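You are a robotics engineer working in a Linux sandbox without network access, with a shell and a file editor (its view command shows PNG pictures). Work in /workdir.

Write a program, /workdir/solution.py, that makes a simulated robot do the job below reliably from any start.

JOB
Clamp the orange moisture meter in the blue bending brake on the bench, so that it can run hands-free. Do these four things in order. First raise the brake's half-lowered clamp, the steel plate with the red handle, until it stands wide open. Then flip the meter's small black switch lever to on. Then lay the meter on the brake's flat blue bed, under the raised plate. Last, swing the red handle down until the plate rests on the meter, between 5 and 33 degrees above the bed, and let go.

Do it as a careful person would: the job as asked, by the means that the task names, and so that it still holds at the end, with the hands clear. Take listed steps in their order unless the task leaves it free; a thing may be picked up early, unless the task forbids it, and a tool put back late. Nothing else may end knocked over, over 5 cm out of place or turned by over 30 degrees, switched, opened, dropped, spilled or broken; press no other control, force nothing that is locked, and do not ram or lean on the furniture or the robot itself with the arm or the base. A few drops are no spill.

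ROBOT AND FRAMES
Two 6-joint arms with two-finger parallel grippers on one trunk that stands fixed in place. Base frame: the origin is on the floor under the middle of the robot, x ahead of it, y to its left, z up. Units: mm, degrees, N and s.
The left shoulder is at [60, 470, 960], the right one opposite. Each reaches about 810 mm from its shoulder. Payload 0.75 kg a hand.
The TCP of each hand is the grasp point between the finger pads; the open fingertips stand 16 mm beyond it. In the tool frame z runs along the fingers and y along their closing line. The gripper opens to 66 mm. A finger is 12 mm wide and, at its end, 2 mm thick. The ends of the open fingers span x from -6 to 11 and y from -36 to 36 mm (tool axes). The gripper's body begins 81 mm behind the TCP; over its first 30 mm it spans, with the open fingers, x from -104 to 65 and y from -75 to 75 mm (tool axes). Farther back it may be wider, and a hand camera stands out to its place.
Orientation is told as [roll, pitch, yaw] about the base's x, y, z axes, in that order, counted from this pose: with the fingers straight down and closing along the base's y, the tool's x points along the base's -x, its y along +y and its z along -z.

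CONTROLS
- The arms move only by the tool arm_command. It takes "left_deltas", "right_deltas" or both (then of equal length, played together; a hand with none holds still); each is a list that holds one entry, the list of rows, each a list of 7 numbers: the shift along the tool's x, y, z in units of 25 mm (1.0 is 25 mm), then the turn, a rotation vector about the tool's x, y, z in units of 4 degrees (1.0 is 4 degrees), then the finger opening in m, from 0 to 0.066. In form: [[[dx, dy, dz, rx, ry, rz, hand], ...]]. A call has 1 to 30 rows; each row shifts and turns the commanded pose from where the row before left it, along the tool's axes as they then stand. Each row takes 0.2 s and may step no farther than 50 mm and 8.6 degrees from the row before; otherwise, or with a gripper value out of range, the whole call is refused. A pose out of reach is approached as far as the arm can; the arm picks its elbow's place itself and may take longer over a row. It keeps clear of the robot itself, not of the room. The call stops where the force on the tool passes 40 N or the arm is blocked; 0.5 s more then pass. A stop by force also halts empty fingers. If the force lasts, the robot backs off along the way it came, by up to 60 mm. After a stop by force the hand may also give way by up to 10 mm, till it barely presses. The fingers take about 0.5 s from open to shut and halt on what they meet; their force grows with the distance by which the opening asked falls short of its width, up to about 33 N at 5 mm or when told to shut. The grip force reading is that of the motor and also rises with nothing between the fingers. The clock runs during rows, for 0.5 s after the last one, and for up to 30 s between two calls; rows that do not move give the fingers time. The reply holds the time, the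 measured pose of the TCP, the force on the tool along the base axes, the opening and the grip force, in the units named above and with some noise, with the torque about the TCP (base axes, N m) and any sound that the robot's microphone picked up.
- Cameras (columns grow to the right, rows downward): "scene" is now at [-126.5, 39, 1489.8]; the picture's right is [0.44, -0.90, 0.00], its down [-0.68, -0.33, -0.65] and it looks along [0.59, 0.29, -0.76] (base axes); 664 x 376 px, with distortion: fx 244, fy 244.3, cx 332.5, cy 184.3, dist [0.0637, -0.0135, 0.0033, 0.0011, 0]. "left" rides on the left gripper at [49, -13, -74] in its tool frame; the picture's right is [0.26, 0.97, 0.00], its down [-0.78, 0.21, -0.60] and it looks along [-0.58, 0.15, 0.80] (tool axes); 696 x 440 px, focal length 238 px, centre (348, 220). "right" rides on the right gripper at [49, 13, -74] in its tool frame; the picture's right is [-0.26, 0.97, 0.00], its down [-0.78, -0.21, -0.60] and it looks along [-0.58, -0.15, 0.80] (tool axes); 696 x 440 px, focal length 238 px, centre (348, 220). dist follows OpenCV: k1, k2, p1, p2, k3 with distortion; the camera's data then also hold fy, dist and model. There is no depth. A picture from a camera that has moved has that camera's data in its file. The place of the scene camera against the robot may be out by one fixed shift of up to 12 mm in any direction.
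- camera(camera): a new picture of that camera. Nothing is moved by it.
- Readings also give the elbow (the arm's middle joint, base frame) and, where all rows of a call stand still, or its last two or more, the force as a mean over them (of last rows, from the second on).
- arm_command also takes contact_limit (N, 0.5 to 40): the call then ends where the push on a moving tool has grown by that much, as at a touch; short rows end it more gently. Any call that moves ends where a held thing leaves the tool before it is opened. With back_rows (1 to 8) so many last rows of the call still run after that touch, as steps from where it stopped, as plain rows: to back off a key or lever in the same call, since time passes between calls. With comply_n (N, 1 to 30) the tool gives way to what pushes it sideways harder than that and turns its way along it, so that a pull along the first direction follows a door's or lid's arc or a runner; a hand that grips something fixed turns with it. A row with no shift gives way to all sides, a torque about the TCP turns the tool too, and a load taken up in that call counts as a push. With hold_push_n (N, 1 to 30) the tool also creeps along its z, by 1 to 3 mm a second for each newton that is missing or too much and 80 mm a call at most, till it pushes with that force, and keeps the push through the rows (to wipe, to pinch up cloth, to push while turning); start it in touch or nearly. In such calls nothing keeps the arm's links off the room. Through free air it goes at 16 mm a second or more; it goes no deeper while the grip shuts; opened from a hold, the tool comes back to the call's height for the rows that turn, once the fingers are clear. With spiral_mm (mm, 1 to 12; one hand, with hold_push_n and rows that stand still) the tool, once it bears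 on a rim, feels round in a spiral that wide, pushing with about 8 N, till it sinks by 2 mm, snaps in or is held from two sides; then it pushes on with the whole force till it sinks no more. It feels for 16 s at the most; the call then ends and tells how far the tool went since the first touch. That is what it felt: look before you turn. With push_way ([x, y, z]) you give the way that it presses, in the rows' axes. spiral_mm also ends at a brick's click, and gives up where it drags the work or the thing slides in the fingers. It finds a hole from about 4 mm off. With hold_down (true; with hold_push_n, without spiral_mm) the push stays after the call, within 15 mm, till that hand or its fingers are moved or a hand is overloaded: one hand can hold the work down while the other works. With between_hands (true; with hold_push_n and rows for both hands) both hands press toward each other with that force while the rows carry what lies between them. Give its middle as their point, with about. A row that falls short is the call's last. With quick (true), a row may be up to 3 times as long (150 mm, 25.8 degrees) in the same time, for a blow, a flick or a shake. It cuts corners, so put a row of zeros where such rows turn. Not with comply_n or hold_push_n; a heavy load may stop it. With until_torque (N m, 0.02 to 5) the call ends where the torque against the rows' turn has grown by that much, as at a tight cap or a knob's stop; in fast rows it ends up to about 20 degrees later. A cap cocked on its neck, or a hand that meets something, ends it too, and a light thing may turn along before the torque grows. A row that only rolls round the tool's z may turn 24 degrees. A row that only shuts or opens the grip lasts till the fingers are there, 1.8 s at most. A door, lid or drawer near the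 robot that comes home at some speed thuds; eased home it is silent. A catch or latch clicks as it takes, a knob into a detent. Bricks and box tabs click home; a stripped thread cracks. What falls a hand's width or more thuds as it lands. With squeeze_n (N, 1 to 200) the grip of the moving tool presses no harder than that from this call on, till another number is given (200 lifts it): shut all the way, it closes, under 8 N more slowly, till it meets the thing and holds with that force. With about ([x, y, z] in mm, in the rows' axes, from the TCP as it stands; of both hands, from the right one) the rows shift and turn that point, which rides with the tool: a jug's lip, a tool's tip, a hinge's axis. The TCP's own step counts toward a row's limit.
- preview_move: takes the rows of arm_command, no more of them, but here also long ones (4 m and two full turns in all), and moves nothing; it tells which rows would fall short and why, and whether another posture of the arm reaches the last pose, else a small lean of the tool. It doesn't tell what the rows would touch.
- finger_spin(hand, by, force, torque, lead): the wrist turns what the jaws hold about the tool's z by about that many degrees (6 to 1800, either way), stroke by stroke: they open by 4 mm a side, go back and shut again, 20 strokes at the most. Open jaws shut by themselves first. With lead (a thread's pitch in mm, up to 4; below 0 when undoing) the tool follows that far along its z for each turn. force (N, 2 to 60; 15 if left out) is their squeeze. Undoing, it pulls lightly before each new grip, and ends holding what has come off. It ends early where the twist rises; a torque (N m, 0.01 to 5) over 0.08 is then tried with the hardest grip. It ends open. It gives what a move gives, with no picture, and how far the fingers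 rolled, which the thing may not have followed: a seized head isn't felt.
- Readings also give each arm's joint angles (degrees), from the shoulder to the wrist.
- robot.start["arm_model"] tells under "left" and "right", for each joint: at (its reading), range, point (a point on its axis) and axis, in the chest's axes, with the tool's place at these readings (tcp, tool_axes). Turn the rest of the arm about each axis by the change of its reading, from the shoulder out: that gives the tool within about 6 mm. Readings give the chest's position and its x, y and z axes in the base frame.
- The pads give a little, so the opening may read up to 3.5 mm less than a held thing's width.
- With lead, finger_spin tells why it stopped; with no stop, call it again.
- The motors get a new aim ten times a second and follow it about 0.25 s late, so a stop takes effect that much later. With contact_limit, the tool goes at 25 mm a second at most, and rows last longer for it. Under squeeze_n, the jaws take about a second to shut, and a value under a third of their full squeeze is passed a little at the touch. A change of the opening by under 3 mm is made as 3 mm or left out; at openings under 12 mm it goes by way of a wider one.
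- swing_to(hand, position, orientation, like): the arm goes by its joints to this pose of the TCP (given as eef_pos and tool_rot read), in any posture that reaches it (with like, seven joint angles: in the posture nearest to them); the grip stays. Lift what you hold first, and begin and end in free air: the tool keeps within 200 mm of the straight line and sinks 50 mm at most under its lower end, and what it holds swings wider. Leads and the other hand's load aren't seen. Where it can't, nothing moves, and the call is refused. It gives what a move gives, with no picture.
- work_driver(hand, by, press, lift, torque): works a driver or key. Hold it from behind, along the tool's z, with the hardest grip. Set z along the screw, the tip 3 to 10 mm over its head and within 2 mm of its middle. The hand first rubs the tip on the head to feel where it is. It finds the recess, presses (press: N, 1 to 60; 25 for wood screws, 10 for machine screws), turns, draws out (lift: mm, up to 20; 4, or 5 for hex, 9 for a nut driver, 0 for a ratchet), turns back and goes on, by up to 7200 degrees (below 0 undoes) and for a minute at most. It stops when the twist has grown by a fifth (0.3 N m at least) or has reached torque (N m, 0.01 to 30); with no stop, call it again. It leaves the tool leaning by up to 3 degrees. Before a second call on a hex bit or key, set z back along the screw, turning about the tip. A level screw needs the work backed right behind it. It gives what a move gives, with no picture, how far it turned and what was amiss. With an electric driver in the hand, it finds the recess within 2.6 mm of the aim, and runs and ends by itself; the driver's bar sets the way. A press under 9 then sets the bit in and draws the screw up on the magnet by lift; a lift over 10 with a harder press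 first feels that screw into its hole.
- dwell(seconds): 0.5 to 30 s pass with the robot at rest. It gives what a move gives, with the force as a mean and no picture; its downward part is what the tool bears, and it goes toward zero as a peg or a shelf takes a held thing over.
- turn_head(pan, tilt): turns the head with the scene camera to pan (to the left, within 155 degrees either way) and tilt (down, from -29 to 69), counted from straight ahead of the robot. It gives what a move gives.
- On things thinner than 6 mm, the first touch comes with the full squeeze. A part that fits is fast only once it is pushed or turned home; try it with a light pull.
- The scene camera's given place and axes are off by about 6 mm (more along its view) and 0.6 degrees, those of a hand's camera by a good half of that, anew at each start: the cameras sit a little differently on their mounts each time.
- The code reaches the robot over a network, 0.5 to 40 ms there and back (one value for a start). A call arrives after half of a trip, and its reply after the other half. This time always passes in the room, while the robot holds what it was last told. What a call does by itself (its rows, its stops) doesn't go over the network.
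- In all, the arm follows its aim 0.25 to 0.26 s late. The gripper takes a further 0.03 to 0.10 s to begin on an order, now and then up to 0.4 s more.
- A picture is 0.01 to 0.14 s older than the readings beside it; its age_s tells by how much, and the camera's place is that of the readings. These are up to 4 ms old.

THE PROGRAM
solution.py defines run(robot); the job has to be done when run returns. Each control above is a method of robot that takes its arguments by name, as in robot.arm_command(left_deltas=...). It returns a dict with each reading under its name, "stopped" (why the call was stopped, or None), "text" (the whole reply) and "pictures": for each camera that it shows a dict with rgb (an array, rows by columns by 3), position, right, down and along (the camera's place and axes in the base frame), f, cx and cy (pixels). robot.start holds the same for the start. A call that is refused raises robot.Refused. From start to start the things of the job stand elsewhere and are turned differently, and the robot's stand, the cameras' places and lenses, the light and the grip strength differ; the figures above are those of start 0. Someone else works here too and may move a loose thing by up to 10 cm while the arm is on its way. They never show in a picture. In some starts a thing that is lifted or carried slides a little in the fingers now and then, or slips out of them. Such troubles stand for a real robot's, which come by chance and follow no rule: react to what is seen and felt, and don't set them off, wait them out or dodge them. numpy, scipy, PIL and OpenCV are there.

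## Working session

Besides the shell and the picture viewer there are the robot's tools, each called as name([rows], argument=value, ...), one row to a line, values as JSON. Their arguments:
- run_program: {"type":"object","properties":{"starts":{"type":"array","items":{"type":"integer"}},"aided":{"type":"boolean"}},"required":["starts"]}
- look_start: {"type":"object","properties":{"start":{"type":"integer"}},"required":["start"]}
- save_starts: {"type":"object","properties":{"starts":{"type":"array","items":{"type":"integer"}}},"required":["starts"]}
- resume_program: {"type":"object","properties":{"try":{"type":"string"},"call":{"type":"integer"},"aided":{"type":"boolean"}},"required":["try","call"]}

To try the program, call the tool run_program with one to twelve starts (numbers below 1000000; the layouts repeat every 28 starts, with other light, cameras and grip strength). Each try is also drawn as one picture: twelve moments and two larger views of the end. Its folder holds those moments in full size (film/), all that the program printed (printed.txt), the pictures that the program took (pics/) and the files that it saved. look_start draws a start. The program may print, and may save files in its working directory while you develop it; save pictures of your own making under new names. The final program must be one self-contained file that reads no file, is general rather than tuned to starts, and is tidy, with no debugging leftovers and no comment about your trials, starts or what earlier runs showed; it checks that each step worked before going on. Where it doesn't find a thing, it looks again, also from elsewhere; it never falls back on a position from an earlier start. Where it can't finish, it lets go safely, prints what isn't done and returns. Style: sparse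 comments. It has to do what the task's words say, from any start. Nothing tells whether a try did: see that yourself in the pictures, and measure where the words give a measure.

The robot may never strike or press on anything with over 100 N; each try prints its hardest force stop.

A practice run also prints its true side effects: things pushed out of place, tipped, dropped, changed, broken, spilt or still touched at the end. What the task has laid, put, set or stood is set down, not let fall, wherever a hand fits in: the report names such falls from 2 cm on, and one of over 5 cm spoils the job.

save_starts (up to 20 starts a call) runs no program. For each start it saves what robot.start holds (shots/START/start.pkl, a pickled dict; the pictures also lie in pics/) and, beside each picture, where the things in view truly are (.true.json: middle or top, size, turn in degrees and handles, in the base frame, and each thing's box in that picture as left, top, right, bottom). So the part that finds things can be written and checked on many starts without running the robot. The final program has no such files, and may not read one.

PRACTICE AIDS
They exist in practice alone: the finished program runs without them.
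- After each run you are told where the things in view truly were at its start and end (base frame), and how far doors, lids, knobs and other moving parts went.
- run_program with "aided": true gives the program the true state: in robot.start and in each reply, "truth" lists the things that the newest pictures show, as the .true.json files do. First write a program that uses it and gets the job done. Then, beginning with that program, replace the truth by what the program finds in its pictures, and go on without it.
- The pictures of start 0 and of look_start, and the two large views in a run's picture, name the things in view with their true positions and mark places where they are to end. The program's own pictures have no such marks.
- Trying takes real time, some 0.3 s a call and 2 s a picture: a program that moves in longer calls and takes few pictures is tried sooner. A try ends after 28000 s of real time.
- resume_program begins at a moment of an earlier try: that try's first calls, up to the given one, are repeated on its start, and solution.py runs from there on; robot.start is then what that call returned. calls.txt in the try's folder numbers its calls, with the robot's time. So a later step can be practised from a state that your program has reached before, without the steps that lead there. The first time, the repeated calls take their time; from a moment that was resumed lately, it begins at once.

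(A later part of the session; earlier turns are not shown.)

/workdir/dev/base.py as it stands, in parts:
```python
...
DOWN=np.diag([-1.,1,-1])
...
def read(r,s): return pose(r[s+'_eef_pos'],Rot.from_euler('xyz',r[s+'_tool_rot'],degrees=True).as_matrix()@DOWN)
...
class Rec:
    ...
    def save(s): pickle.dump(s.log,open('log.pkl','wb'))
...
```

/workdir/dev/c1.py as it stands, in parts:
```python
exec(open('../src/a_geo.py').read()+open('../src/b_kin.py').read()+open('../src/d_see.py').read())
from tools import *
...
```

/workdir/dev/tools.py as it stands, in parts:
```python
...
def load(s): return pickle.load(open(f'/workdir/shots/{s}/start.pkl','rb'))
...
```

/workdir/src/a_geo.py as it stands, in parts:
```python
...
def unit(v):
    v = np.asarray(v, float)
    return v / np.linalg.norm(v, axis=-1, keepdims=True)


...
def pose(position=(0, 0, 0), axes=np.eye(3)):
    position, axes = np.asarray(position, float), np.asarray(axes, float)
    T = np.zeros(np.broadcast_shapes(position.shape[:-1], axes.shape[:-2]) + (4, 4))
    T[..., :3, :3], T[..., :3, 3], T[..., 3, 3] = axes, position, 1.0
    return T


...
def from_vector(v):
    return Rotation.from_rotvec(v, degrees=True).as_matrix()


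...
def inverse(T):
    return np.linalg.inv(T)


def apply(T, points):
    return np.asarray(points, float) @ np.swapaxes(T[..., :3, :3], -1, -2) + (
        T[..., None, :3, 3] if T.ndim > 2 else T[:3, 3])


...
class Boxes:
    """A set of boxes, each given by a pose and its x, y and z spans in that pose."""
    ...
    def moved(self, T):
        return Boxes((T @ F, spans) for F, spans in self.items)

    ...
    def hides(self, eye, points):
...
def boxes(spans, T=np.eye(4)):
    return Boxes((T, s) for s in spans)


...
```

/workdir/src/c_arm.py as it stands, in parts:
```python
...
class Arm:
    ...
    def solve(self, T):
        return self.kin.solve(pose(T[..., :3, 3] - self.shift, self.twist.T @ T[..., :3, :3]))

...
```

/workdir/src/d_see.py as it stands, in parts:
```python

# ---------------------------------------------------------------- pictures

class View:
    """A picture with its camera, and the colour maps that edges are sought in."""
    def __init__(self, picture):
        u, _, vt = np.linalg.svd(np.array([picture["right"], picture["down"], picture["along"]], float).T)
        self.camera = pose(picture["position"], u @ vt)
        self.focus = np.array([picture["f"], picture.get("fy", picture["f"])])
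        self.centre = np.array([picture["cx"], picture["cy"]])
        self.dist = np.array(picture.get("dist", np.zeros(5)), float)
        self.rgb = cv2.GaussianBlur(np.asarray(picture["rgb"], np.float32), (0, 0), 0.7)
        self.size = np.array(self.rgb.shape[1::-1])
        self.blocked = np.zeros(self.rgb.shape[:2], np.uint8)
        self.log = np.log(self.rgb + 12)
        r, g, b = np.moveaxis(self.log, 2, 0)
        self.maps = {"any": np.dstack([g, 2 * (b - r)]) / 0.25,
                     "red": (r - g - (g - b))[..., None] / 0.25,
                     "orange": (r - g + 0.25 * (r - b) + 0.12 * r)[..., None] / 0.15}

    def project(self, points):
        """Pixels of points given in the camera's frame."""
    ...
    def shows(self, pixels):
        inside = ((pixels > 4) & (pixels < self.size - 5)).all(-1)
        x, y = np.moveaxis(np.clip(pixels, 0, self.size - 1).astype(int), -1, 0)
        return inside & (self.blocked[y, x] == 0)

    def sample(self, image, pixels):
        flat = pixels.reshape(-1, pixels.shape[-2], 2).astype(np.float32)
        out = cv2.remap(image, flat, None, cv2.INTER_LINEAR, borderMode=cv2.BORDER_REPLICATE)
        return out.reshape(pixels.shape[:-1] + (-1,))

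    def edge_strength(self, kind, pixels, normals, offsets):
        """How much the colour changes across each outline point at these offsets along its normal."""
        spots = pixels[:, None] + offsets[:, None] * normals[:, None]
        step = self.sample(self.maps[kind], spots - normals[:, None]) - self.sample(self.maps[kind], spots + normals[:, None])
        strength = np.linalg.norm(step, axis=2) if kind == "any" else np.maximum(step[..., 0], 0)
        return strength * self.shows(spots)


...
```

View /workdir/pics/z.png

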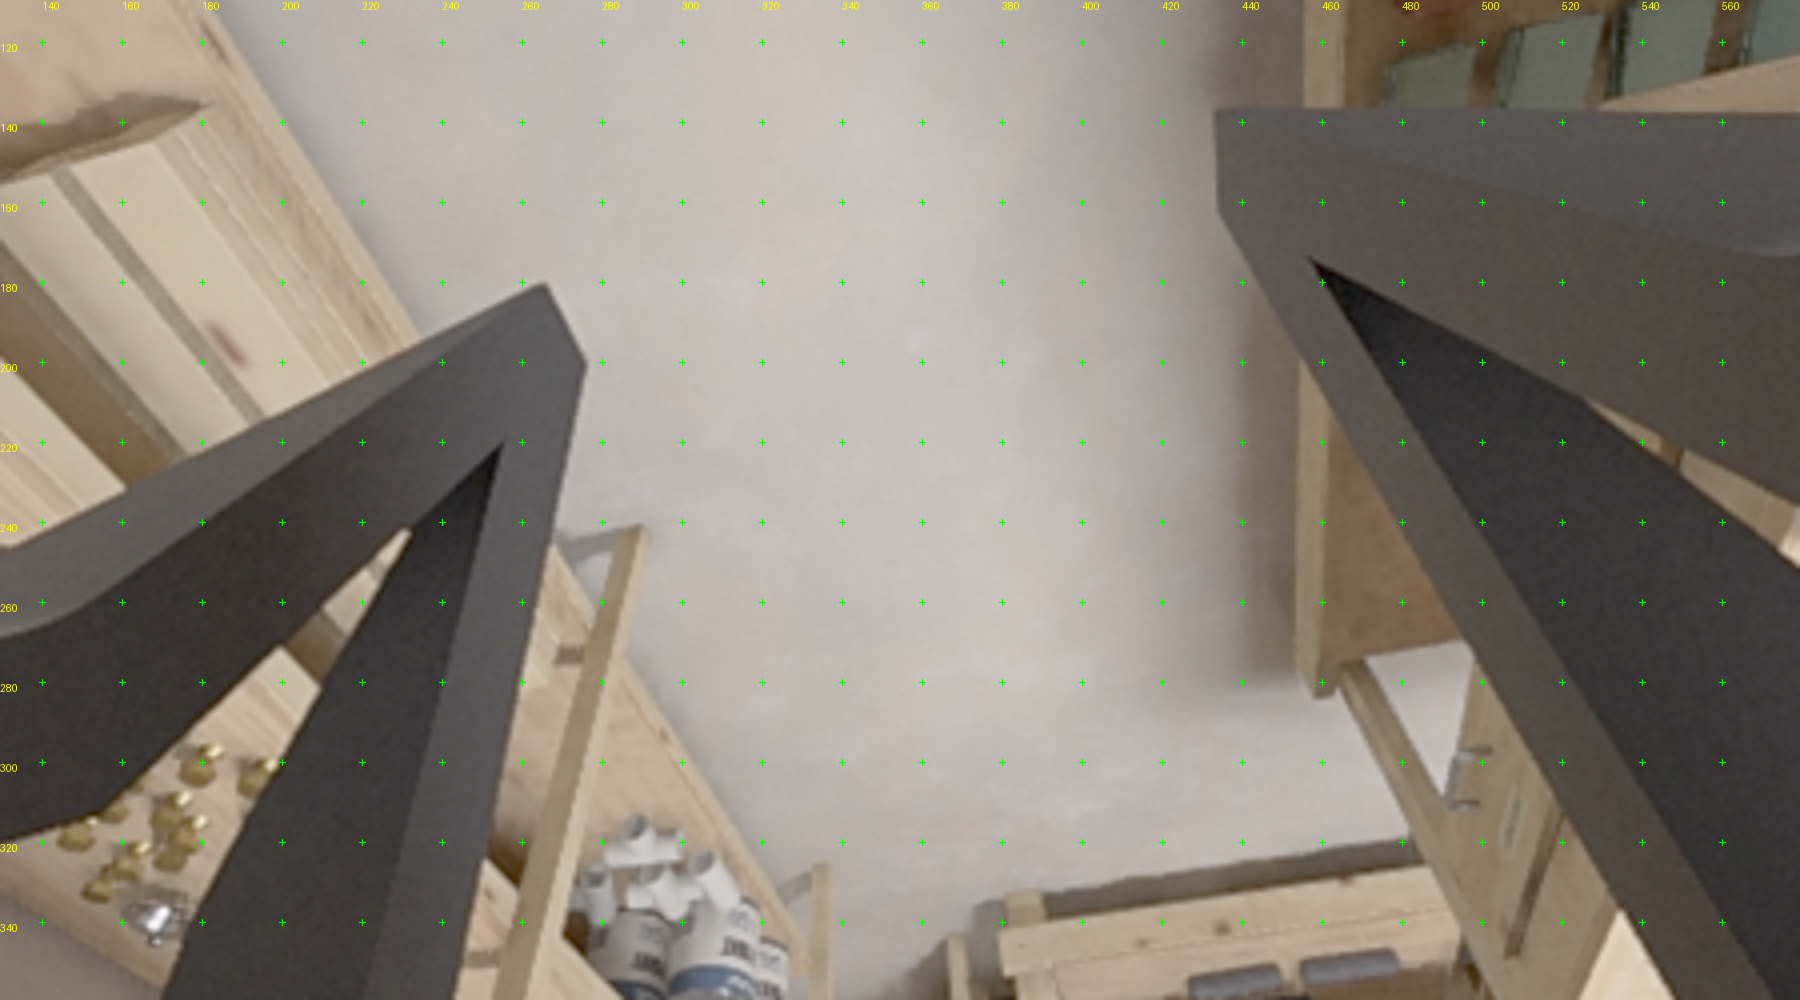

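```bash
cd /workdir/src; python3 - <<'E'
s=open('d_see.py').read()
s=s.replace('''        self.log = np.log(self.rgb + 12)
        r, g, b = np.moveaxis(self.log, 2, 0)
        self.maps = {"any": np.dstack([g, 2 * (b - r)]) / 0.25,
                     "red": (r - g - (g - b))[..., None] / 0.25,
                     "orange": (r - g + 0.25 * (r - b) + 0.12 * r)[..., None] / 0.15}
''','''        r, g, b = np.moveaxis(np.log(self.rgb + 12), 2, 0)
        root = np.sqrt(self.rgb + 4)
        self.maps = {"any": np.dstack([g, 2 * (b - r)]) / 0.25,
                     "light": g / 0.25,
                     "blue": (b - r) / 0.25,
                     "red": (r - g - np.abs(g - b)) / 0.2,
                     "orange": (root[..., 0] - root[..., 1]) / 0.6}
''')
i=s.index('    def edge_strength')
s=s[:i]+'''    def edges(self, kind, pixels, normals, reach, keep=5):
        """Offsets along the normals, and strengths, of the clearest steps down in a colour map."""
        offsets = np.arange(-reach - 1.5, reach + 1.6, 0.5)
        spots = pixels[:, None] + offsets[:, None] * normals[:, None]
        colour = self.sample(self.maps[kind], spots)
        step = colour[:, :-4] - colour[:, 4:]
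        step = np.linalg.norm(step, axis=2) if kind == "any" else step[..., 0]
        a, b, c = step[:, :-2], step[:, 1:-1], step[:, 2:]
        offsets = offsets[3:-3] + 0.25 * (c - a) / np.maximum(2 * b - a - c, 1e-6)
        strength = np.where((b >= a) & (b > c) & (b > 0.2) & self.shows(spots[:, 3:-3]), np.tanh(b), 0)
        best = np.argsort(-strength, axis=1)[:, :keep]
        return np.take_along_axis(np.clip(offsets, -99, 99), best, 1), np.take_along_axis(strength, best, 1)


# An outline gives, for an eye in its own frame, points with their tangent steps and outward directions.

def segment(a, b, outward, step):
    a, b = np.asarray(a, float), np.asarray(b, float)
    count = max(1, int(np.linalg.norm(b - a) / step))
    points = a + (np.arange(count)[:, None] + 0.5) / count * (b - a)
    return np.stack(np.broadcast_arrays(points, (b - a) / count, outward), 1)


def box_edges(solid, step):
    parts = []
    for F, half in zip(solid.frames, solid.half):
        for axis, s, t in itertools.product(range(3), (-1, 1), (-1, 1)):
            side, along = np.roll([0, s, t], axis), np.roll([1, 0, 0], axis)
            parts.append(segment(*apply(F, [(side - along) * half, (side + along) * half]), F[:3, :3] @ side, step))
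    return np.concatenate(parts)


def frame_edges(x, y0, y1, z, way, step):
    corners = np.array([(-x, y0, z), (x, y0, z), (x, y1, z), (-x, y1, z)], float)
    return np.concatenate([segment(a, b, way * unit(np.cross(b - a, UP)), step)
                           for a, b in zip(corners, np.roll(corners, -1, 0))])


def sharp(edges):
    return lambda eye: edges


def rounded(edges, radius):
    """The silhouette of tubes round these edges; of only their outer quarter, where they have an outside."""
    centre, step, outward = np.moveaxis(edges, 1, 0)
    tangent = unit(step)

    def outline(eye):
        toward = eye - centre
        toward -= tangent * (toward * tangent).sum(1, keepdims=True)
        lean = np.minimum(radius / np.linalg.norm(toward, axis=1, keepdims=True), 1)
        normals = [lean * unit(toward) + way * np.sqrt(1 - lean ** 2) * np.cross(tangent, unit(toward)) for way in (-1, 1)]
        return np.concatenate([np.stack([centre + radius * n, step, n], 1)[(n * outward).min(1) >= 0] for n in normals])
    return outline


class Fit:
    """Finds the values at which the outlines of some things lie on a picture's edges.

    things maps a name to (outline, colour map) pairs. arrange(values) gives the camera's pose and
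    each thing's pose; solids maps names to the boxes that hide what lies behind them.
    """

    def __init__(self, view, things, solids, arrange, start, spread, reach=30, guesses=150):
        self.view, self.things, self.solids, self.arrange = view, things, solids, arrange
        self.start, self.spread = np.array(start, float), np.array(spread, float)
        self.values = self.start.copy()
        rng = np.random.default_rng(0)
        rounds = ((reach, guesses, 1.0, (reach / 5, reach / 8, 3, 2, 1.5)), (reach / 3, guesses // 5, 0.25, (3, 2, 1.5, 1.2)),
                  (4, 1, 0, (1.5, 1.2, 1.0)), (3, 1, 0, (1.0, 1.0)))
        for reach, count, scatter, blurs in rounds:
            trials = rng.normal(size=(max(count, 1), len(self.spread))) * scatter
            trials[0] = 0
            self.refine(reach, trials, blurs)

    def gather(self, reach):
        view = self.view
        camera, poses = self.arrange(self.values)
        nudged = [self.arrange(self.values + 0.01 * d) for d in np.diag(self.spread)]
        solid = [item for name, boxes in self.solids.items() for item in boxes.moved(poses[name]).items]
        found = []
        for name, outlines in self.things.items():
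            T = inverse(camera) @ poses[name]
            for outline, kind in outlines:
                point, step, outward = np.moveaxis(outline(inverse(T)[:3, 3]), 1, 0)
                seen = view.shows(view.project(apply(T, point))) & (apply(T, point)[:, 2] > 25)
                if solid:
                    seen &= ~Boxes(solid).hides(camera[:3, 3], apply(poses[name], point))
                if not seen.any():
                    continue
                point, step, outward = point[seen], step[seen], outward[seen]
                pixel = view.project(apply(T, point))
                along = view.project(apply(T, point + step)) - pixel
                normal = unit(along[:, ::-1] * [1, -1] + 1e-9)
                normal *= np.sign(((view.project(apply(T, point + outward)) - pixel) * normal).sum(1) + 1e-9)[:, None]
                slope = [((view.project(apply(inverse(c) @ p[name], point)) - pixel) * normal).sum(1) * 100 for c, p in nudged]
                weight = np.minimum(np.linalg.norm(along, axis=1) / 4, 1.5)
                found.append((np.full(len(point), name), pixel, weight, np.transpose(slope), *view.edges(kind, pixel, normal, reach)))
        return [np.concatenate(column) for column in zip(*found)]

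    def refine(self, reach, trials, blurs):
        self.seen, self.matched = dict.fromkeys(self.things, 0.0), dict.fromkeys(self.things, 0.0)
        self.score, self.doubt = 0.0, self.spread
        found = self.gather(reach)
        if not found:
            return
        names, self.pixels, weight, slope, offsets, strengths = found
        gone = (self.values - self.start) / self.spread
        for blur in (*blurs, blurs[-1]):
            likely = strengths * np.exp(-0.5 * ((offsets - (trials @ slope.T)[..., None]) / blur) ** 2)
            target, match = offsets[np.arange(len(offsets)), likely.argmax(2)], likely.max(2) * weight
            score = 0.4 * match.sum(1) - 0.5 * ((trials + gone) ** 2).sum(1)
            pull = match[..., None] * slope / blur ** 2
            information = np.swapaxes(pull, 1, 2) @ slope + np.eye(len(gone))
            trials = np.linalg.solve(information, ((pull * target[..., None]).sum(1) - gone)[..., None])[..., 0]
        best = score.argmax()
        self.values = self.values + trials[best] * self.spread
        self.score = score[best]
        self.doubt = np.sqrt(np.diag(np.linalg.inv(information[best]))) * self.spread
        for name in self.things:
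            self.seen[name], self.matched[name] = weight[names == name].sum(), match[best, names == name].sum()

    def share(self, name):
        return self.matched[name] / max(self.seen[name], 1e-6)
'''
open('d_see.py','w').write(s)
E
cd ../dev; cat > hdr.py <<'E'
import glob,pickle,sys,time,json
for f in sorted(glob.glob('/workdir/src/[a-y]_*.py')): exec(compile(open(f).read(),f,'exec'))
from tools import load,truth,loadpic,zoom,Image,ImageDraw
from scipy.optimize import least_squares
np.set_printoptions(precision=1,suppress=True,linewidth=170)
def readpose(r,s): return pose(r[s+'_eef_pos'],Rotation.from_euler('xyz',r[s+'_tool_rot'],degrees=True).as_matrix()@DOWN)
def show(v,px,box=None,size=(600,400),gamma=.7,text=''):
    if box is None:
        lo,hi=px.min(0)-12,px.max(0)+12;c=(lo+hi)/2;w=max(hi[0]-lo[0],(hi[1]-lo[1])*size[0]/size[1]);h=w*size[1]/size[0];box=(int(c[0]-w/2),int(c[1]-h/2),int(c[0]+w/2),int(c[1]+h/2))
    im=Image.fromarray((255*(v.rgb/255)**gamma).astype('uint8')).crop(box).resize(size,Image.BICUBIC);dr=ImageDraw.Draw(im);k=np.array(size)/[box[2]-box[0],box[3]-box[1]]
    for a in (px+.5-box[:2])*k: dr.rectangle([*(a-.6),*(a+.6)],fill='lime')
    dr.text((3,3),text,fill='yellow');return im
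def grid(ims,cols,name='z'):
    w,h=ims[0].size;out=Image.new('RGB',(w*cols,h*((len(ims)+cols-1)//cols)))
    for i,im in enumerate(ims): out.paste(im,(i%cols*w,i//cols*h))
    out.save(f'/workdir/pics/{name}.png')
E
cat > f2.py <<'E'
exec(open('hdr.py').read())
V=[]
for s in range(28):
    d=load(s)
    for side in SIDES: v=View(d['pictures'][side]);V.append((v,inverse(readpose(d,side))@v.camera,side,s))
v,M,_,_=V[1]
obs=np.array([[(265.5,180),(276,200),(243.5,358),(131,247)],[(433,137),(434,162),(548,358),(579,138)]])
P=np.array([(11,33,16),(0,33,16),(-12,33,-30),(15,50,-25)],float)
P=least_squares(lambda p:np.r_[np.ravel([v.project(apply(inverse(M),p.reshape(4,3)*[1,w,1]))-o for w,o in zip((-1,1),obs)]),(p-P.ravel())*.3],P.ravel()).x.reshape(4,3);print(P)
def edges(P):
    out=[]
    for w in(-1,1):
        A,B,C,D=P*[1,w,1]
        for a,b,o,n in((A,B,[0,0,1],4),(B,C,[-1,0,0],20),(A,D,[0,w,.5],20)): out.append(segment(a,b,o,np.linalg.norm(a-b)/(n+.01)))
    return np.concatenate(out)
cam=lambda M,x:pose(M[:3,3]+x[:3],from_vector(x[3:])@M[:3,:3])
sp=[2.5,2.5,2.5,.3,.3,.3]
for it in range(3):
    F=[Fit(v,{'f':[(sharp(edges(P)),'any')]},{},lambda x:(cam(M,x),{'f':np.eye(4)}),np.zeros(6),sp,24,60) for v,M,_,_ in V]
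    data=[]
    for f,(v,M,_,_) in zip(F,V):
        I=inverse(cam(M,f.values));E=edges(P);u=v.project(apply(I,E[:,0]));t=v.project(apply(I,E[:,0]+E[:,1]))-u;n=unit(t[:,::-1]*[1,-1]);o,st=v.edges('any',u,n,4,1);data.append((u+o*n,n,st[:,0]))
    def res(p):
        E=edges(p[:12].reshape(4,3))[:,0];X=p[12:].reshape(-1,6)
        return np.concatenate([((v.project(apply(inverse(cam(M,x)),E))-tg)*n).sum(1)*w*2 for (v,M,_,_),x,(tg,n,w) in zip(V,X,data)]+[(X/sp).ravel(),(p[:12]-P.ravel())*.3])
    import scipy.sparse as ss
    S=ss.bmat([[np.ones((88*56,12)),ss.block_diag([np.ones((88,6))]*56)],[None,ss.eye(336)],[ss.eye(12),None]])
    p=least_squares(res,np.r_[P.ravel(),np.ravel([f.values for f in F])],jac_sparsity=S,loss='soft_l1',max_nfev=15).x;P=p[:12].reshape(4,3);X=p[12:].reshape(-1,6)
    print(P,X.mean(0),X.std(0),np.array([f.share('f') for f in F]).min())
print(np.c_[[f.values for f in F],[M[:3,3] for _,M,_,_ in V],[f.share('f')*100 for f in F]][:14]);print(F[0].doubt)
print((np.array([f.values[:3] for f in F])+[M[:3,3] for _,M,_,_ in V])[1::2].std(0))
E
python3 f2.py
```

```text
[[  8.1  39.8  28.9]
 [ -3.1  39.3  27.8]
 [-42.6  54.6 -36.6]
 [ 21.9  54.7 -26.9]]
[[  4.9  38.4  25.1]
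 [ -7.2  39.3  27. ]
 [-35.4  48.  -40.2]
 [ 15.9  62.6 -30.1]] [-0.   0.4  0.4  0.   0.   0.1] [2.9 2.7 3.3 0.3 0.3 0.7] 0.19663034650649377
[[  7.5  35.2  16.6]
 [ -2.5  34.9  16.2]
 [-36.5  45.  -68.4]
 [  5.   29.1  29.5]] [-0.2  0.1  0.  -0.  -0.  -0. ] [2.5 3.6 2.8 0.3 0.2 0.9] 0.5940284070978666
[[  8.   34.1  15.9]
 [ -1.7  33.8  15.4]
 [-33.9  42.9 -71.8]
 [  4.2  29.4  29.5]] [-0.  -0.1  0.  -0.1 -0.  -0.1] [2.6 2.8 2.4 0.3 0.2 0.6] 0.4201794730891482
[[ -4.5  -0.8   2.7  -0.3   0.1   0.   47.9 -12.9 -73.9  78.4]
 [ -5.1  -2.3  -0.7   0.2   0.1  -0.1  49.1  13.8 -74.9  78.1]
 [  1.9  -2.6  -3.2  -0.1  -0.    0.   48.6 -12.  -74.1  77.4]
 [  0.9   2.9   3.2   0.2   0.2   0.1  46.2  11.2 -70.4  51.8]
 [  0.7  -0.9  -0.6  -0.2   0.1  -0.   47.8 -12.2 -73.7  78.1]
 [ -2.3   1.5  -0.1   0.    0.   -0.1  49.8  12.7 -75.2  77.8]
 [  0.5   4.   -1.3  -0.3   0.    0.   48.1 -13.2 -74.1  64.6]
 [ -2.    2.7   0.4   0.    0.1  -0.1  48.6  14.1 -75.2  82.2]
 [ -2.6  -1.   -2.9  -0.2   0.1   0.1  47.7 -12.8 -74.1  79.3]
 [  3.3   4.7  -0.5   0.5   0.2  -0.6  49.   13.8 -74.8  70.3]
 [ -0.9  -0.3  -3.   -0.3  -0.1   0.   48.9 -12.1 -73.8  78.1]
 [  6.3   2.1  -1.8   0.1   0.1  -0.   48.8  11.9 -74.7  82.2]
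 [ -1.4   0.9  -1.2  -0.2   0.1   0.1  48.1 -13.5 -74.1  62.5]
 [  4.3  -1.3  -4.    0.2   0.1  -0.   48.3  14.  -74.9  76.1]]
[0.2 0.4 0.3 0.2 0.2 0.2]
[2.6 2.4 2.7]
```

```bash
cd /workdir; ls -la . src dev runs; wc -l src/* dev/*.py; cat src/a_geo.py
```

```text
.:
total 44
drwxr-xr-x  8 agent agent 4096 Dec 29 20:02 .
drwxr-xr-x 22 root  root  4096 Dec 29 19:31 ..
drwxr-xr-x  2 agent agent 4096 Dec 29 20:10 dev
drwxr-xr-x  2 agent agent 4096 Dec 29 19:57 pics
drwxr-xr-x  5 agent agent 4096 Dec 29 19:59 runs
drwxr-xr-x 30 agent agent 4096 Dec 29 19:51 shots
-rw-r--r--  1 agent agent 4447 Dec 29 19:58 solution.py
drwxr-xr-x  2 agent agent 4096 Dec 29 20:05 src
drwxr-xr-x  3 agent agent 4096 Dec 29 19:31 start0
-rw-r--r--  1 agent agent  861 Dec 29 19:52 summ.py

dev:
total 1876
drwxr-xr-x 2 agent agent    4096 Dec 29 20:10 .
drwxr-xr-x 8 agent agent    4096 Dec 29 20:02 ..
-rw-r--r-- 1 agent agent 1838336 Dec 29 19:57 ba.pkl
-rw-r--r-- 1 agent agent    2925 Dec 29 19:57 ba.py
-rw-r--r-- 1 agent agent    2043 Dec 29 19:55 base.py
-rw-r--r-- 1 agent agent    1090 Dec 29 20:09 c1.py
-rw-r--r-- 1 agent agent    2640 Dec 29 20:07 cal.pkl
-rw-r--r-- 1 agent agent    4744 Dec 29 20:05 cal.py
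-rw-r--r-- 1 agent agent    1163 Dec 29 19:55 e1.py
-rw-r--r-- 1 agent agent    1501 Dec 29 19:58 e2.py
-rw-r--r-- 1 agent agent     526 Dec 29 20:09 f1.py
-rw-r--r-- 1 agent agent    2076 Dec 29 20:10 f2.py
-rw-r--r-- 1 agent agent    1180 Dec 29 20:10 hdr.py
-rw-r--r-- 1 agent agent     903 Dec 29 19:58 kin.py
-rw-r--r-- 1 agent agent     864 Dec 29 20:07 m2.py
-rw-r--r-- 1 agent agent     715 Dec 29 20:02 s1.py
-rw-r--r-- 1 agent agent    1229 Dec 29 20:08 s2.py
-rw-r--r-- 1 agent agent     588 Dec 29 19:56 sheet.py
-rw-r--r-- 1 agent agent     690 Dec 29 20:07 study.py
-rw-r--r-- 1 agent agent    1621 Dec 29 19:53 tools.py

runs:
total 20
drwxr-xr-x 5 agent agent 4096 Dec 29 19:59 .
drwxr-xr-x 8 agent agent 4096 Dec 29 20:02 ..
drwxr-xr-x 3 agent agent 4096 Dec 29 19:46 002_start1
drwxr-xr-x 4 agent agent 4096 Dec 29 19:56 004_start0
drwxr-xr-x 4 agent agent 4096 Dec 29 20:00 005_start0

src:
total 40
drwxr-xr-x 2 agent agent 4096 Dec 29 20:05 .
drwxr-xr-x 8 agent agent 4096 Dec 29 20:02 ..
-rw-r--r-- 1 agent agent 5426 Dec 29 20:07 a_geo.py
-rw-r--r-- 1 agent agent 3699 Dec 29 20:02 b_kin.py
-rw-r--r-- 1 agent agent 6571 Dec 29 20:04 c_arm.py
-rw-r--r-- 1 agent agent 9404 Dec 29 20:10 d_see.py
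  157 src/a_geo.py
   68 src/b_kin.py
  152 src/c_arm.py
  175 src/d_see.py
   27 dev/ba.py
   33 dev/base.py
   14 dev/c1.py
   67 dev/cal.py
   16 dev/e1.py
   21 dev/e2.py
   11 dev/f1.py
   31 dev/f2.py
   16 dev/hdr.py
   18 dev/kin.py
   13 dev/m2.py
   18 dev/s1.py
   19 dev/s2.py
   10 dev/sheet.py
   12 dev/study.py
   31 dev/tools.py
  909 total
"""Clamp the moisture meter in the bending brake.

Lengths are in mm and angles in degrees; a pose is a 4x4 matrix in the base frame.
The brake's frame lies on the bench top under the middle of the clamp's hinge: x along the
hinge, y toward the wall. The meter's frame lies under the middle of its case: y toward the pins.
"""
import itertools

import cv2
import numpy as np
from scipy import ndimage
from scipy.sparse.csgraph import dijkstra
from scipy.spatial.transform import Rotation

SIDES = ("left", "right")
DOWN = np.diag([-1.0, 1.0, -1.0])
UP = np.array([0.0, 0.0, 1.0])
OPEN = 66.0

BENCH_Z = 860.0
BED_Z = 100.0
HINGE_Z = 121.0
CLAMP_OPEN = 85.0
BAR = np.array([0.0, -85.0, 59.0])
BAR_HALF, BAR_RADIUS = 94.5, 7.5
CASE = np.array([28.0, 65.0, 28.0])
LEVER = np.array([0.0, -27.5, 30.0])


class Trouble(Exception):
    """A step can't be done or didn't work."""


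# ---------------------------------------------------------------- geometry

def unit(v):
    v = np.asarray(v, float)
    return v / np.linalg.norm(v, axis=-1, keepdims=True)


def wrap(angle):
    return (angle + 180.0) % 360.0 - 180.0


def pose(position=(0, 0, 0), axes=np.eye(3)):
    position, axes = np.asarray(position, float), np.asarray(axes, float)
    T = np.zeros(np.broadcast_shapes(position.shape[:-1], axes.shape[:-2]) + (4, 4))
    T[..., :3, :3], T[..., :3, 3], T[..., 3, 3] = axes, position, 1.0
    return T


def turn(axis, angle):
    """Rotation matrices about axis 0, 1 or 2."""
    angle = np.radians(np.asarray(angle, float))
    i, j = (axis + 1) % 3, (axis + 2) % 3
    R = np.zeros(angle.shape + (3, 3))
    R[..., axis, axis] = 1.0
    R[..., i, i] = R[..., j, j] = np.cos(angle)
    R[..., j, i] = np.sin(angle)
    R[..., i, j] = -np.sin(angle)
    return R


def from_vector(v):
    return Rotation.from_rotvec(v, degrees=True).as_matrix()


def to_vector(R):
    return Rotation.from_matrix(R).as_rotvec(degrees=True)


def inverse(T):
    return np.linalg.inv(T)


def apply(T, points):
    return np.asarray(points, float) @ np.swapaxes(T[..., :3, :3], -1, -2) + (
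        T[..., None, :3, 3] if T.ndim > 2 else T[:3, 3])


def shifted(T, by):
    return pose(by) @ T


def yaw_of(T):
    return float(np.degrees(np.arctan2(T[1, 0], T[0, 0])))


def flat_pose(x, y, z, yaw):
    return pose([x, y, z], turn(2, yaw))


def gap(A, B):
    """Distance and angle between two poses."""
    return np.linalg.norm(A[:3, 3] - B[:3, 3]), np.linalg.norm(to_vector(A[:3, :3].T @ B[:3, :3]))


def line(A, B, step=8.0):
    """Poses along the straight way from A to B, both included."""
    distance, angle = gap(A, B)
    t = np.linspace(0, 1, int(max(distance, 3 * angle) / step) + 2)[:, None]
    axes = A[:3, :3] @ from_vector(t * to_vector(A[:3, :3].T @ B[:3, :3]))
    return pose(A[:3, 3] + t * (B[:3, 3] - A[:3, 3]), axes)


def clamp_frame(angle):
    return pose([0, 0, HINGE_Z], turn(0, -np.asarray(angle, float)))


class Boxes:
    """A set of boxes, each given by a pose and its x, y and z spans in that pose."""

    def __init__(self, items):
        self.items = list(items)
        spans = np.array([s for _, s in self.items], float).reshape(-1, 3, 2)
        self.frames = np.array([T for T, _ in self.items]) @ pose(spans.mean(2))
        self.half = np.diff(spans)[..., 0] / 2

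    def __add__(self, other):
        return Boxes(self.items + other.items)

    def moved(self, T):
        return Boxes((T @ F, spans) for F, spans in self.items)

    def distance(self, points):
        flat = points.reshape(-1, 3).astype(np.float32)
        best = np.full(len(flat), np.inf, np.float32)
        for F, half in zip(inverse(self.frames).astype(np.float32), self.half.astype(np.float32)):
            d = np.abs(F[:3, :3] @ flat.T + F[:3, 3:]) - half[:, None]
            best = np.minimum(best, np.sqrt((np.maximum(d, 0) ** 2).sum(0)) + np.minimum(d.max(0), 0))
        return best.reshape(points.shape[:-1])

    def hides(self, eye, points):
        hidden = np.zeros(len(points), bool)
        for F, half in zip(inverse(self.frames), self.half - 0.4):
            start = apply(F, eye)
            way = apply(F, points) - start + 1e-9
            a, b = (-half - start) / way, (half - start) / way
            enter, leave = np.minimum(a, b).max(1), np.maximum(a, b).min(1)
            hidden |= (enter < leave) & (enter < 1) & (leave > 0)
        return hidden


def boxes(spans, T=np.eye(4)):
    return Boxes((T, s) for s in spans)


BRAKE_BODY = boxes([(-130, 130, -133, 13, 6, 100), (-130, 130, -197, -137.5, 89, 100),
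                    (-130, -111.5, -14, 14, 100, 133), (111.5, 130, -14, 14, 100, 133),
                    (-155, -135, -147, -115.5, 6, 84), (135, 155, -147, -115.5, 6, 84),
                    (-169.5, 169.5, -155, 50, 0, 6)])
CLAMP_PLATE = boxes([(-105, 105, -130, -73, -18, -7), (-103, -85, -94, 0, -7, 7.5), (85, 103, -94, 0, -7, 7.5)])
CLAMP_HANDLE = boxes([(-102, 102, -92.5, -77.5, 51.5, 66.5), (-102, -87, -92.5, -77.5, 7, 52), (87, 102, -92.5, -77.5, 7, 52)])
SURROUNDINGS = boxes([(-272, 1200, -297, 545, -200, 0), (-245, -202, 84, 176, 0, 640), (-252, 1200, 123, 140, 0, 700),
                      (-165, 1200, -20, 125, 408, 570), (135, 190, -295, -110, 90, 140), (-120, 1200, 140, 545, 0, 600)])
ROBOT_STAND = boxes([(-400, 160, -620, 620, 700, 890), (-400, -80, -200, 200, 890, 1700)])
METER_SOLID = boxes([(-28, 28, -65, 65, 0, 28), (-8, 8, -43, -12, 28, 57)])
```

```bash
cd /workdir; cat src/b_kin.py src/c_arm.py
```

```text
# ---------------------------------------------------------------- arm model

def hand_spheres(side, opening):
    """Centres and radii, in the tool frame, of spheres that cover the hand."""
    mirror = 1 if side == "right" else -1
    finger = [(-1, 1, 12, 4.5), (6, 1, 12, 4.5), (1, 3, 0, 8), (-1, 7, -17, 14), (-4, 13, -40, 21), (-5, 14, -62, 25)]
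    balls = [(x, way * (opening / 2 + y), z, r) for way in (-1, 1) for x, y, z, r in finger]
    balls += [(x, y, -96, 26) for x in (-20, 10) for y in (-50, -17, 17, 50)]
    balls += [(52, 13 * mirror, -80, 20), (-78, 0, -119, 40), (-42, 0, -128, 27), (0, 0, -135, 40), (0, 0, -168, 40)]
    balls = np.array(balls, float)
    return balls[:, :3], balls[:, 3]


class Kinematics:
    """One arm: base turn, shoulder, elbow and a spherical wrist that is kept bent one way."""

    def __init__(self, start, side):
        model = start["arm_model"][side]
        points = np.array(model["point"]) + start["chest position"]
        upper = points[3] - points[1]
        self.side = side
        self.mirror = np.sign(model["axis"][0][2])
        self.shoulder = points[1]
        self.upper = np.linalg.norm(upper)
        self.fore = np.linalg.norm(points[5] - points[3])
        self.hand = np.linalg.norm(np.array(model["tcp"]) - model["point"][5])
        self.crank = np.degrees(np.arctan2((upper @ turn(2, self.mirror * model["at"][0]))[0], upper[2])) - model["at"][1]
        self.low, self.high = (np.delete(model["range"], 2, 0) + [6, -6]).T
        self.low[2], self.low[4] = 20.0, 14.0

    def links(self, q):
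        """Elbow, wrist and tool pose at joint angles q (..., 6)."""
        q = np.moveaxis(np.asarray(q, float), -1, 0)
        base = turn(2, self.mirror * q[0])
        elbow = self.shoulder + self.upper * (base @ turn(1, q[1] + self.crank))[..., 2]
        fore = base @ turn(1, q[1] + q[2])
        wrist = elbow + self.fore * fore[..., 2]
        axes = fore @ turn(2, self.mirror * q[3]) @ turn(1, q[4]) @ turn(2, self.mirror * q[5])
        return elbow, wrist, pose(wrist + self.hand * axes[..., 2], axes)

    def tool(self, q):
        return self.links(q)[2]

    def solve(self, T):
        """Joint angles for tool poses T, and the least room they leave to a joint limit."""
        w = T[..., :3, 3] - self.hand * T[..., :3, 2] - self.shoulder
        reach = np.linalg.norm(w, axis=-1)
        heading = np.degrees(np.arctan2(w[..., 1], w[..., 0]))
        bend = np.arccos(np.clip((reach ** 2 - self.upper ** 2 - self.fore ** 2) / (2 * self.upper * self.fore), -1, 1))
        lean = np.degrees(np.arccos(w[..., 2] / reach)
                          - np.arctan2(self.fore * np.sin(bend), self.upper + self.fore * np.cos(bend)))
        bend = np.degrees(bend)
        W = np.swapaxes(turn(2, heading) @ turn(1, lean + bend), -1, -2) @ T[..., :3, :3]
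        wrist = np.degrees([np.arctan2(W[..., 1, 2], W[..., 0, 2]), np.arccos(np.clip(W[..., 2, 2], -1, 1)),
                            np.arctan2(W[..., 2, 1], -W[..., 2, 0])])
        q = np.stack([self.mirror * heading, lean - self.crank, bend + self.crank,
                      self.mirror * wrist[0], wrist[1], self.mirror * wrist[2]], -1)
        return q, np.minimum(q - self.low, self.high - q).min(-1)

    def spheres(self, q, opening):
        elbow, wrist, T = self.links(q)
        centres, radii = hand_spheres(self.side, opening)
        links = [wrist + t * (elbow - wrist) for t in np.linspace(0, 1, 8)]
        links += [elbow + t * (self.shoulder - elbow) for t in (0.2, 0.4, 0.6)]
        return (np.concatenate([apply(T, centres), np.stack(links, -2)], -2),
                np.r_[radii, 45, 45, 45, 38, 38, 42, 55, 62, 55, 40, 40])


# ---------------------------------------------------------------- motion

MM_PER_DEGREE = np.array([9.0, 10.0, 8.0, 3.5, 4.0, 2.0])
JOINT_PLAY = np.array([0.22, 0.65, 0.40, 0.30, 0.25, 0.25])
JOINT_SAG = np.array([0.0, 0.7, 0.0, 0.0, 0.3, 0.0])


def joint_line(a, b, step=12.0):
    return np.linspace(a, b, int(np.linalg.norm((b - a) * MM_PER_DEGREE) / step) + 2)


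def route(kin, start, goal, clearance, margin=30.0):
    """Shortest joint path through a random road map that keeps its distance."""
    ends = clearance(np.array([start, goal]))
    rng = np.random.default_rng(0)

    def free(q, margin):
        away = np.linalg.norm((q[:, None] - [start, goal]) * MM_PER_DEGREE, axis=2)
        return clearance(q) >= np.minimum(margin, (ends - 3 + 0.08 * away).min(1))

    if free(joint_line(start, goal), margin).all():
        return joint_line(start, goal)
    for count, spread, margin in ((150, 12, margin), (400, 22, margin), (800, 30, margin * 0.6)):
        nodes = start + rng.random((count, 1)) * (goal - start) + rng.normal(size=(count, 6)) * spread
        nodes = np.clip(nodes, kin.low, kin.high)
        nodes = np.vstack([start, goal, nodes[free(nodes, margin + 5)]])
        cost = np.linalg.norm((nodes[:, None] - nodes) * MM_PER_DEGREE, axis=2) ** 1.2
        checked = set()
        for _ in range(300):
            before = dijkstra(cost, indices=1, return_predecessors=True)[1]
            if before[0] < 0:
                break
            chain = [0]
            while chain[-1] != 1:
                chain.append(before[chain[-1]])
            legs = list(zip(chain, chain[1:]))
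            for a, b in legs:
                if (a, b) not in checked:
                    if not free(joint_line(nodes[a], nodes[b]), margin).all():
                        cost[a, b] = cost[b, a] = 0
                        break
                    checked.add((a, b))
            else:
                return np.vstack([joint_line(nodes[a], nodes[b]) for a, b in legs])
    raise Trouble(f"no free way for the {kin.side} arm")


class Arm:
    """Moves one arm along joint paths, making up for the friction and sag of its joints."""

    def __init__(self, rig, side):
        self.rig, self.side = rig, side
        self.kin = Kinematics(rig.state, side)
        self.aim = self.q
        self.sag = JOINT_SAG.copy()
        self.way = np.zeros(6)
        self.grip = OPEN
        self.shift, self.twist = np.zeros(3), np.eye(3)

    def reading(self, name):
        return self.rig.state[f"{self.side}_{name}"]

    @property
    def q(self):
        return np.delete(self.reading("joint angles"), 2)

    @property
    def read_pose(self):
        axes = Rotation.from_euler("xyz", self.reading("tool_rot"), degrees=True).as_matrix() @ DOWN
        return pose(self.reading("eef_pos"), axes)

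    @property
    def pose(self):
        """The tool's pose as corrected by the last look through its camera."""
        T = self.read_pose
        return pose(T[:3, 3] + self.shift, self.twist @ T[:3, :3])

    def solve(self, T):
        return self.kin.solve(pose(T[..., :3, 3] - self.shift, self.twist.T @ T[..., :3, :3]))

    def send(self, aims, rest=0, **options):
        """Command these joint angles, a row each; tells why the arm stopped short, if it did."""
        poses = self.kin.tool(np.vstack([self.aim, *aims]))
        rows = []
        for step in inverse(poses[:-1]) @ poses[1:]:
            distance, angle = gap(np.eye(4), step)
            parts = line(np.eye(4), step, 24.0) if distance > 48 or angle > 8.2 else [np.eye(4), step]
            for a, b in zip(parts, parts[1:]):
                d = inverse(a) @ b
                rows.append([*d[:3, 3] / 25, *to_vector(d[:3, :3]) / 4])
        rows = [[*map(float, row), self.grip / 1000] for row in rows + [[0] * 6] * rest]
        for i in range(0, len(rows), 30):
            reply = self.rig.call("arm_command", **{f"{self.side}_deltas": [rows[i:i + 30]]}, **options)
            stop = reply["stopped"] or next((key for key in reply if "out of reach" in key), None)
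            if stop:
                self.aim, self.way = self.q - self.sag, np.zeros(6)
                return stop
        self.aim = np.vstack([self.aim, *aims])[-1]
        return None

    def follow(self, path, pace=30.0, free=True, lead=0.0, **options):
        """Run along a joint path by `pace` mm a row. Only a run through free air teaches the sag."""
        path = np.vstack([self.q, path])
        run = np.r_[0, np.cumsum(np.linalg.norm(np.diff(path, axis=0) * MM_PER_DEGREE, axis=1))]
        stations = np.linspace(0, run[-1], int(run[-1] / pace) + 2)
        path = np.stack([np.interp(stations, run, joint) for joint in path.T], 1)
        aims, extreme = [], path[0]
        for q in path[1:]:
            moves = (np.abs(q - extreme) > 0.08) | ((q - extreme) * self.way > 0)
            self.way = np.where(moves, np.sign(q - extreme), self.way)
            extreme = np.where(moves, q, extreme)
            aims.append(q - self.sag + self.way * JOINT_PLAY + lead)
        stop = self.send(aims, **options)
        if free and not stop:
            self.sag = np.clip(self.q - self.aim + self.way * JOINT_PLAY, JOINT_SAG - 3, JOINT_SAG + 3)
        return stop

    def straight(self, goal, pace=12.0, free=True, within=None, **options):
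        """Move the tool straight to a pose, and trim till it is `within` so many mm of it."""
        path, room = self.solve(line(self.pose, goal)[1:])
        if room.min() < -5.5 or np.abs(np.diff(np.vstack([self.q, path]), axis=0)).max() > 40:
            raise Trouble(f"the {self.side} arm can't reach")
        stop = self.follow(path, pace, free, **options)
        for _ in range(4):
            distance, angle = gap(self.pose, goal)
            if stop or within is None or (distance < within and angle < within):
                break
            stop = self.follow(path[-1:], pace, free, **options)
        return stop

    def set_grip(self, opening, **options):
        self.grip = opening
        self.send([], rest=5, **options)
        return self.reading("opening")


class Rig:
    """The robot with its latest readings."""

    def __init__(self, robot):
        self.robot, self.state = robot, dict(robot.start)
        self.arms = {side: Arm(self, side) for side in SIDES}

    def call(self, name, **arguments):
        reply = getattr(self.robot, name)(**arguments)
        self.state.update(reply)
        return reply

    def picture(self, camera):
        return self.call("camera", camera=camera)["pictures"][camera]
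```

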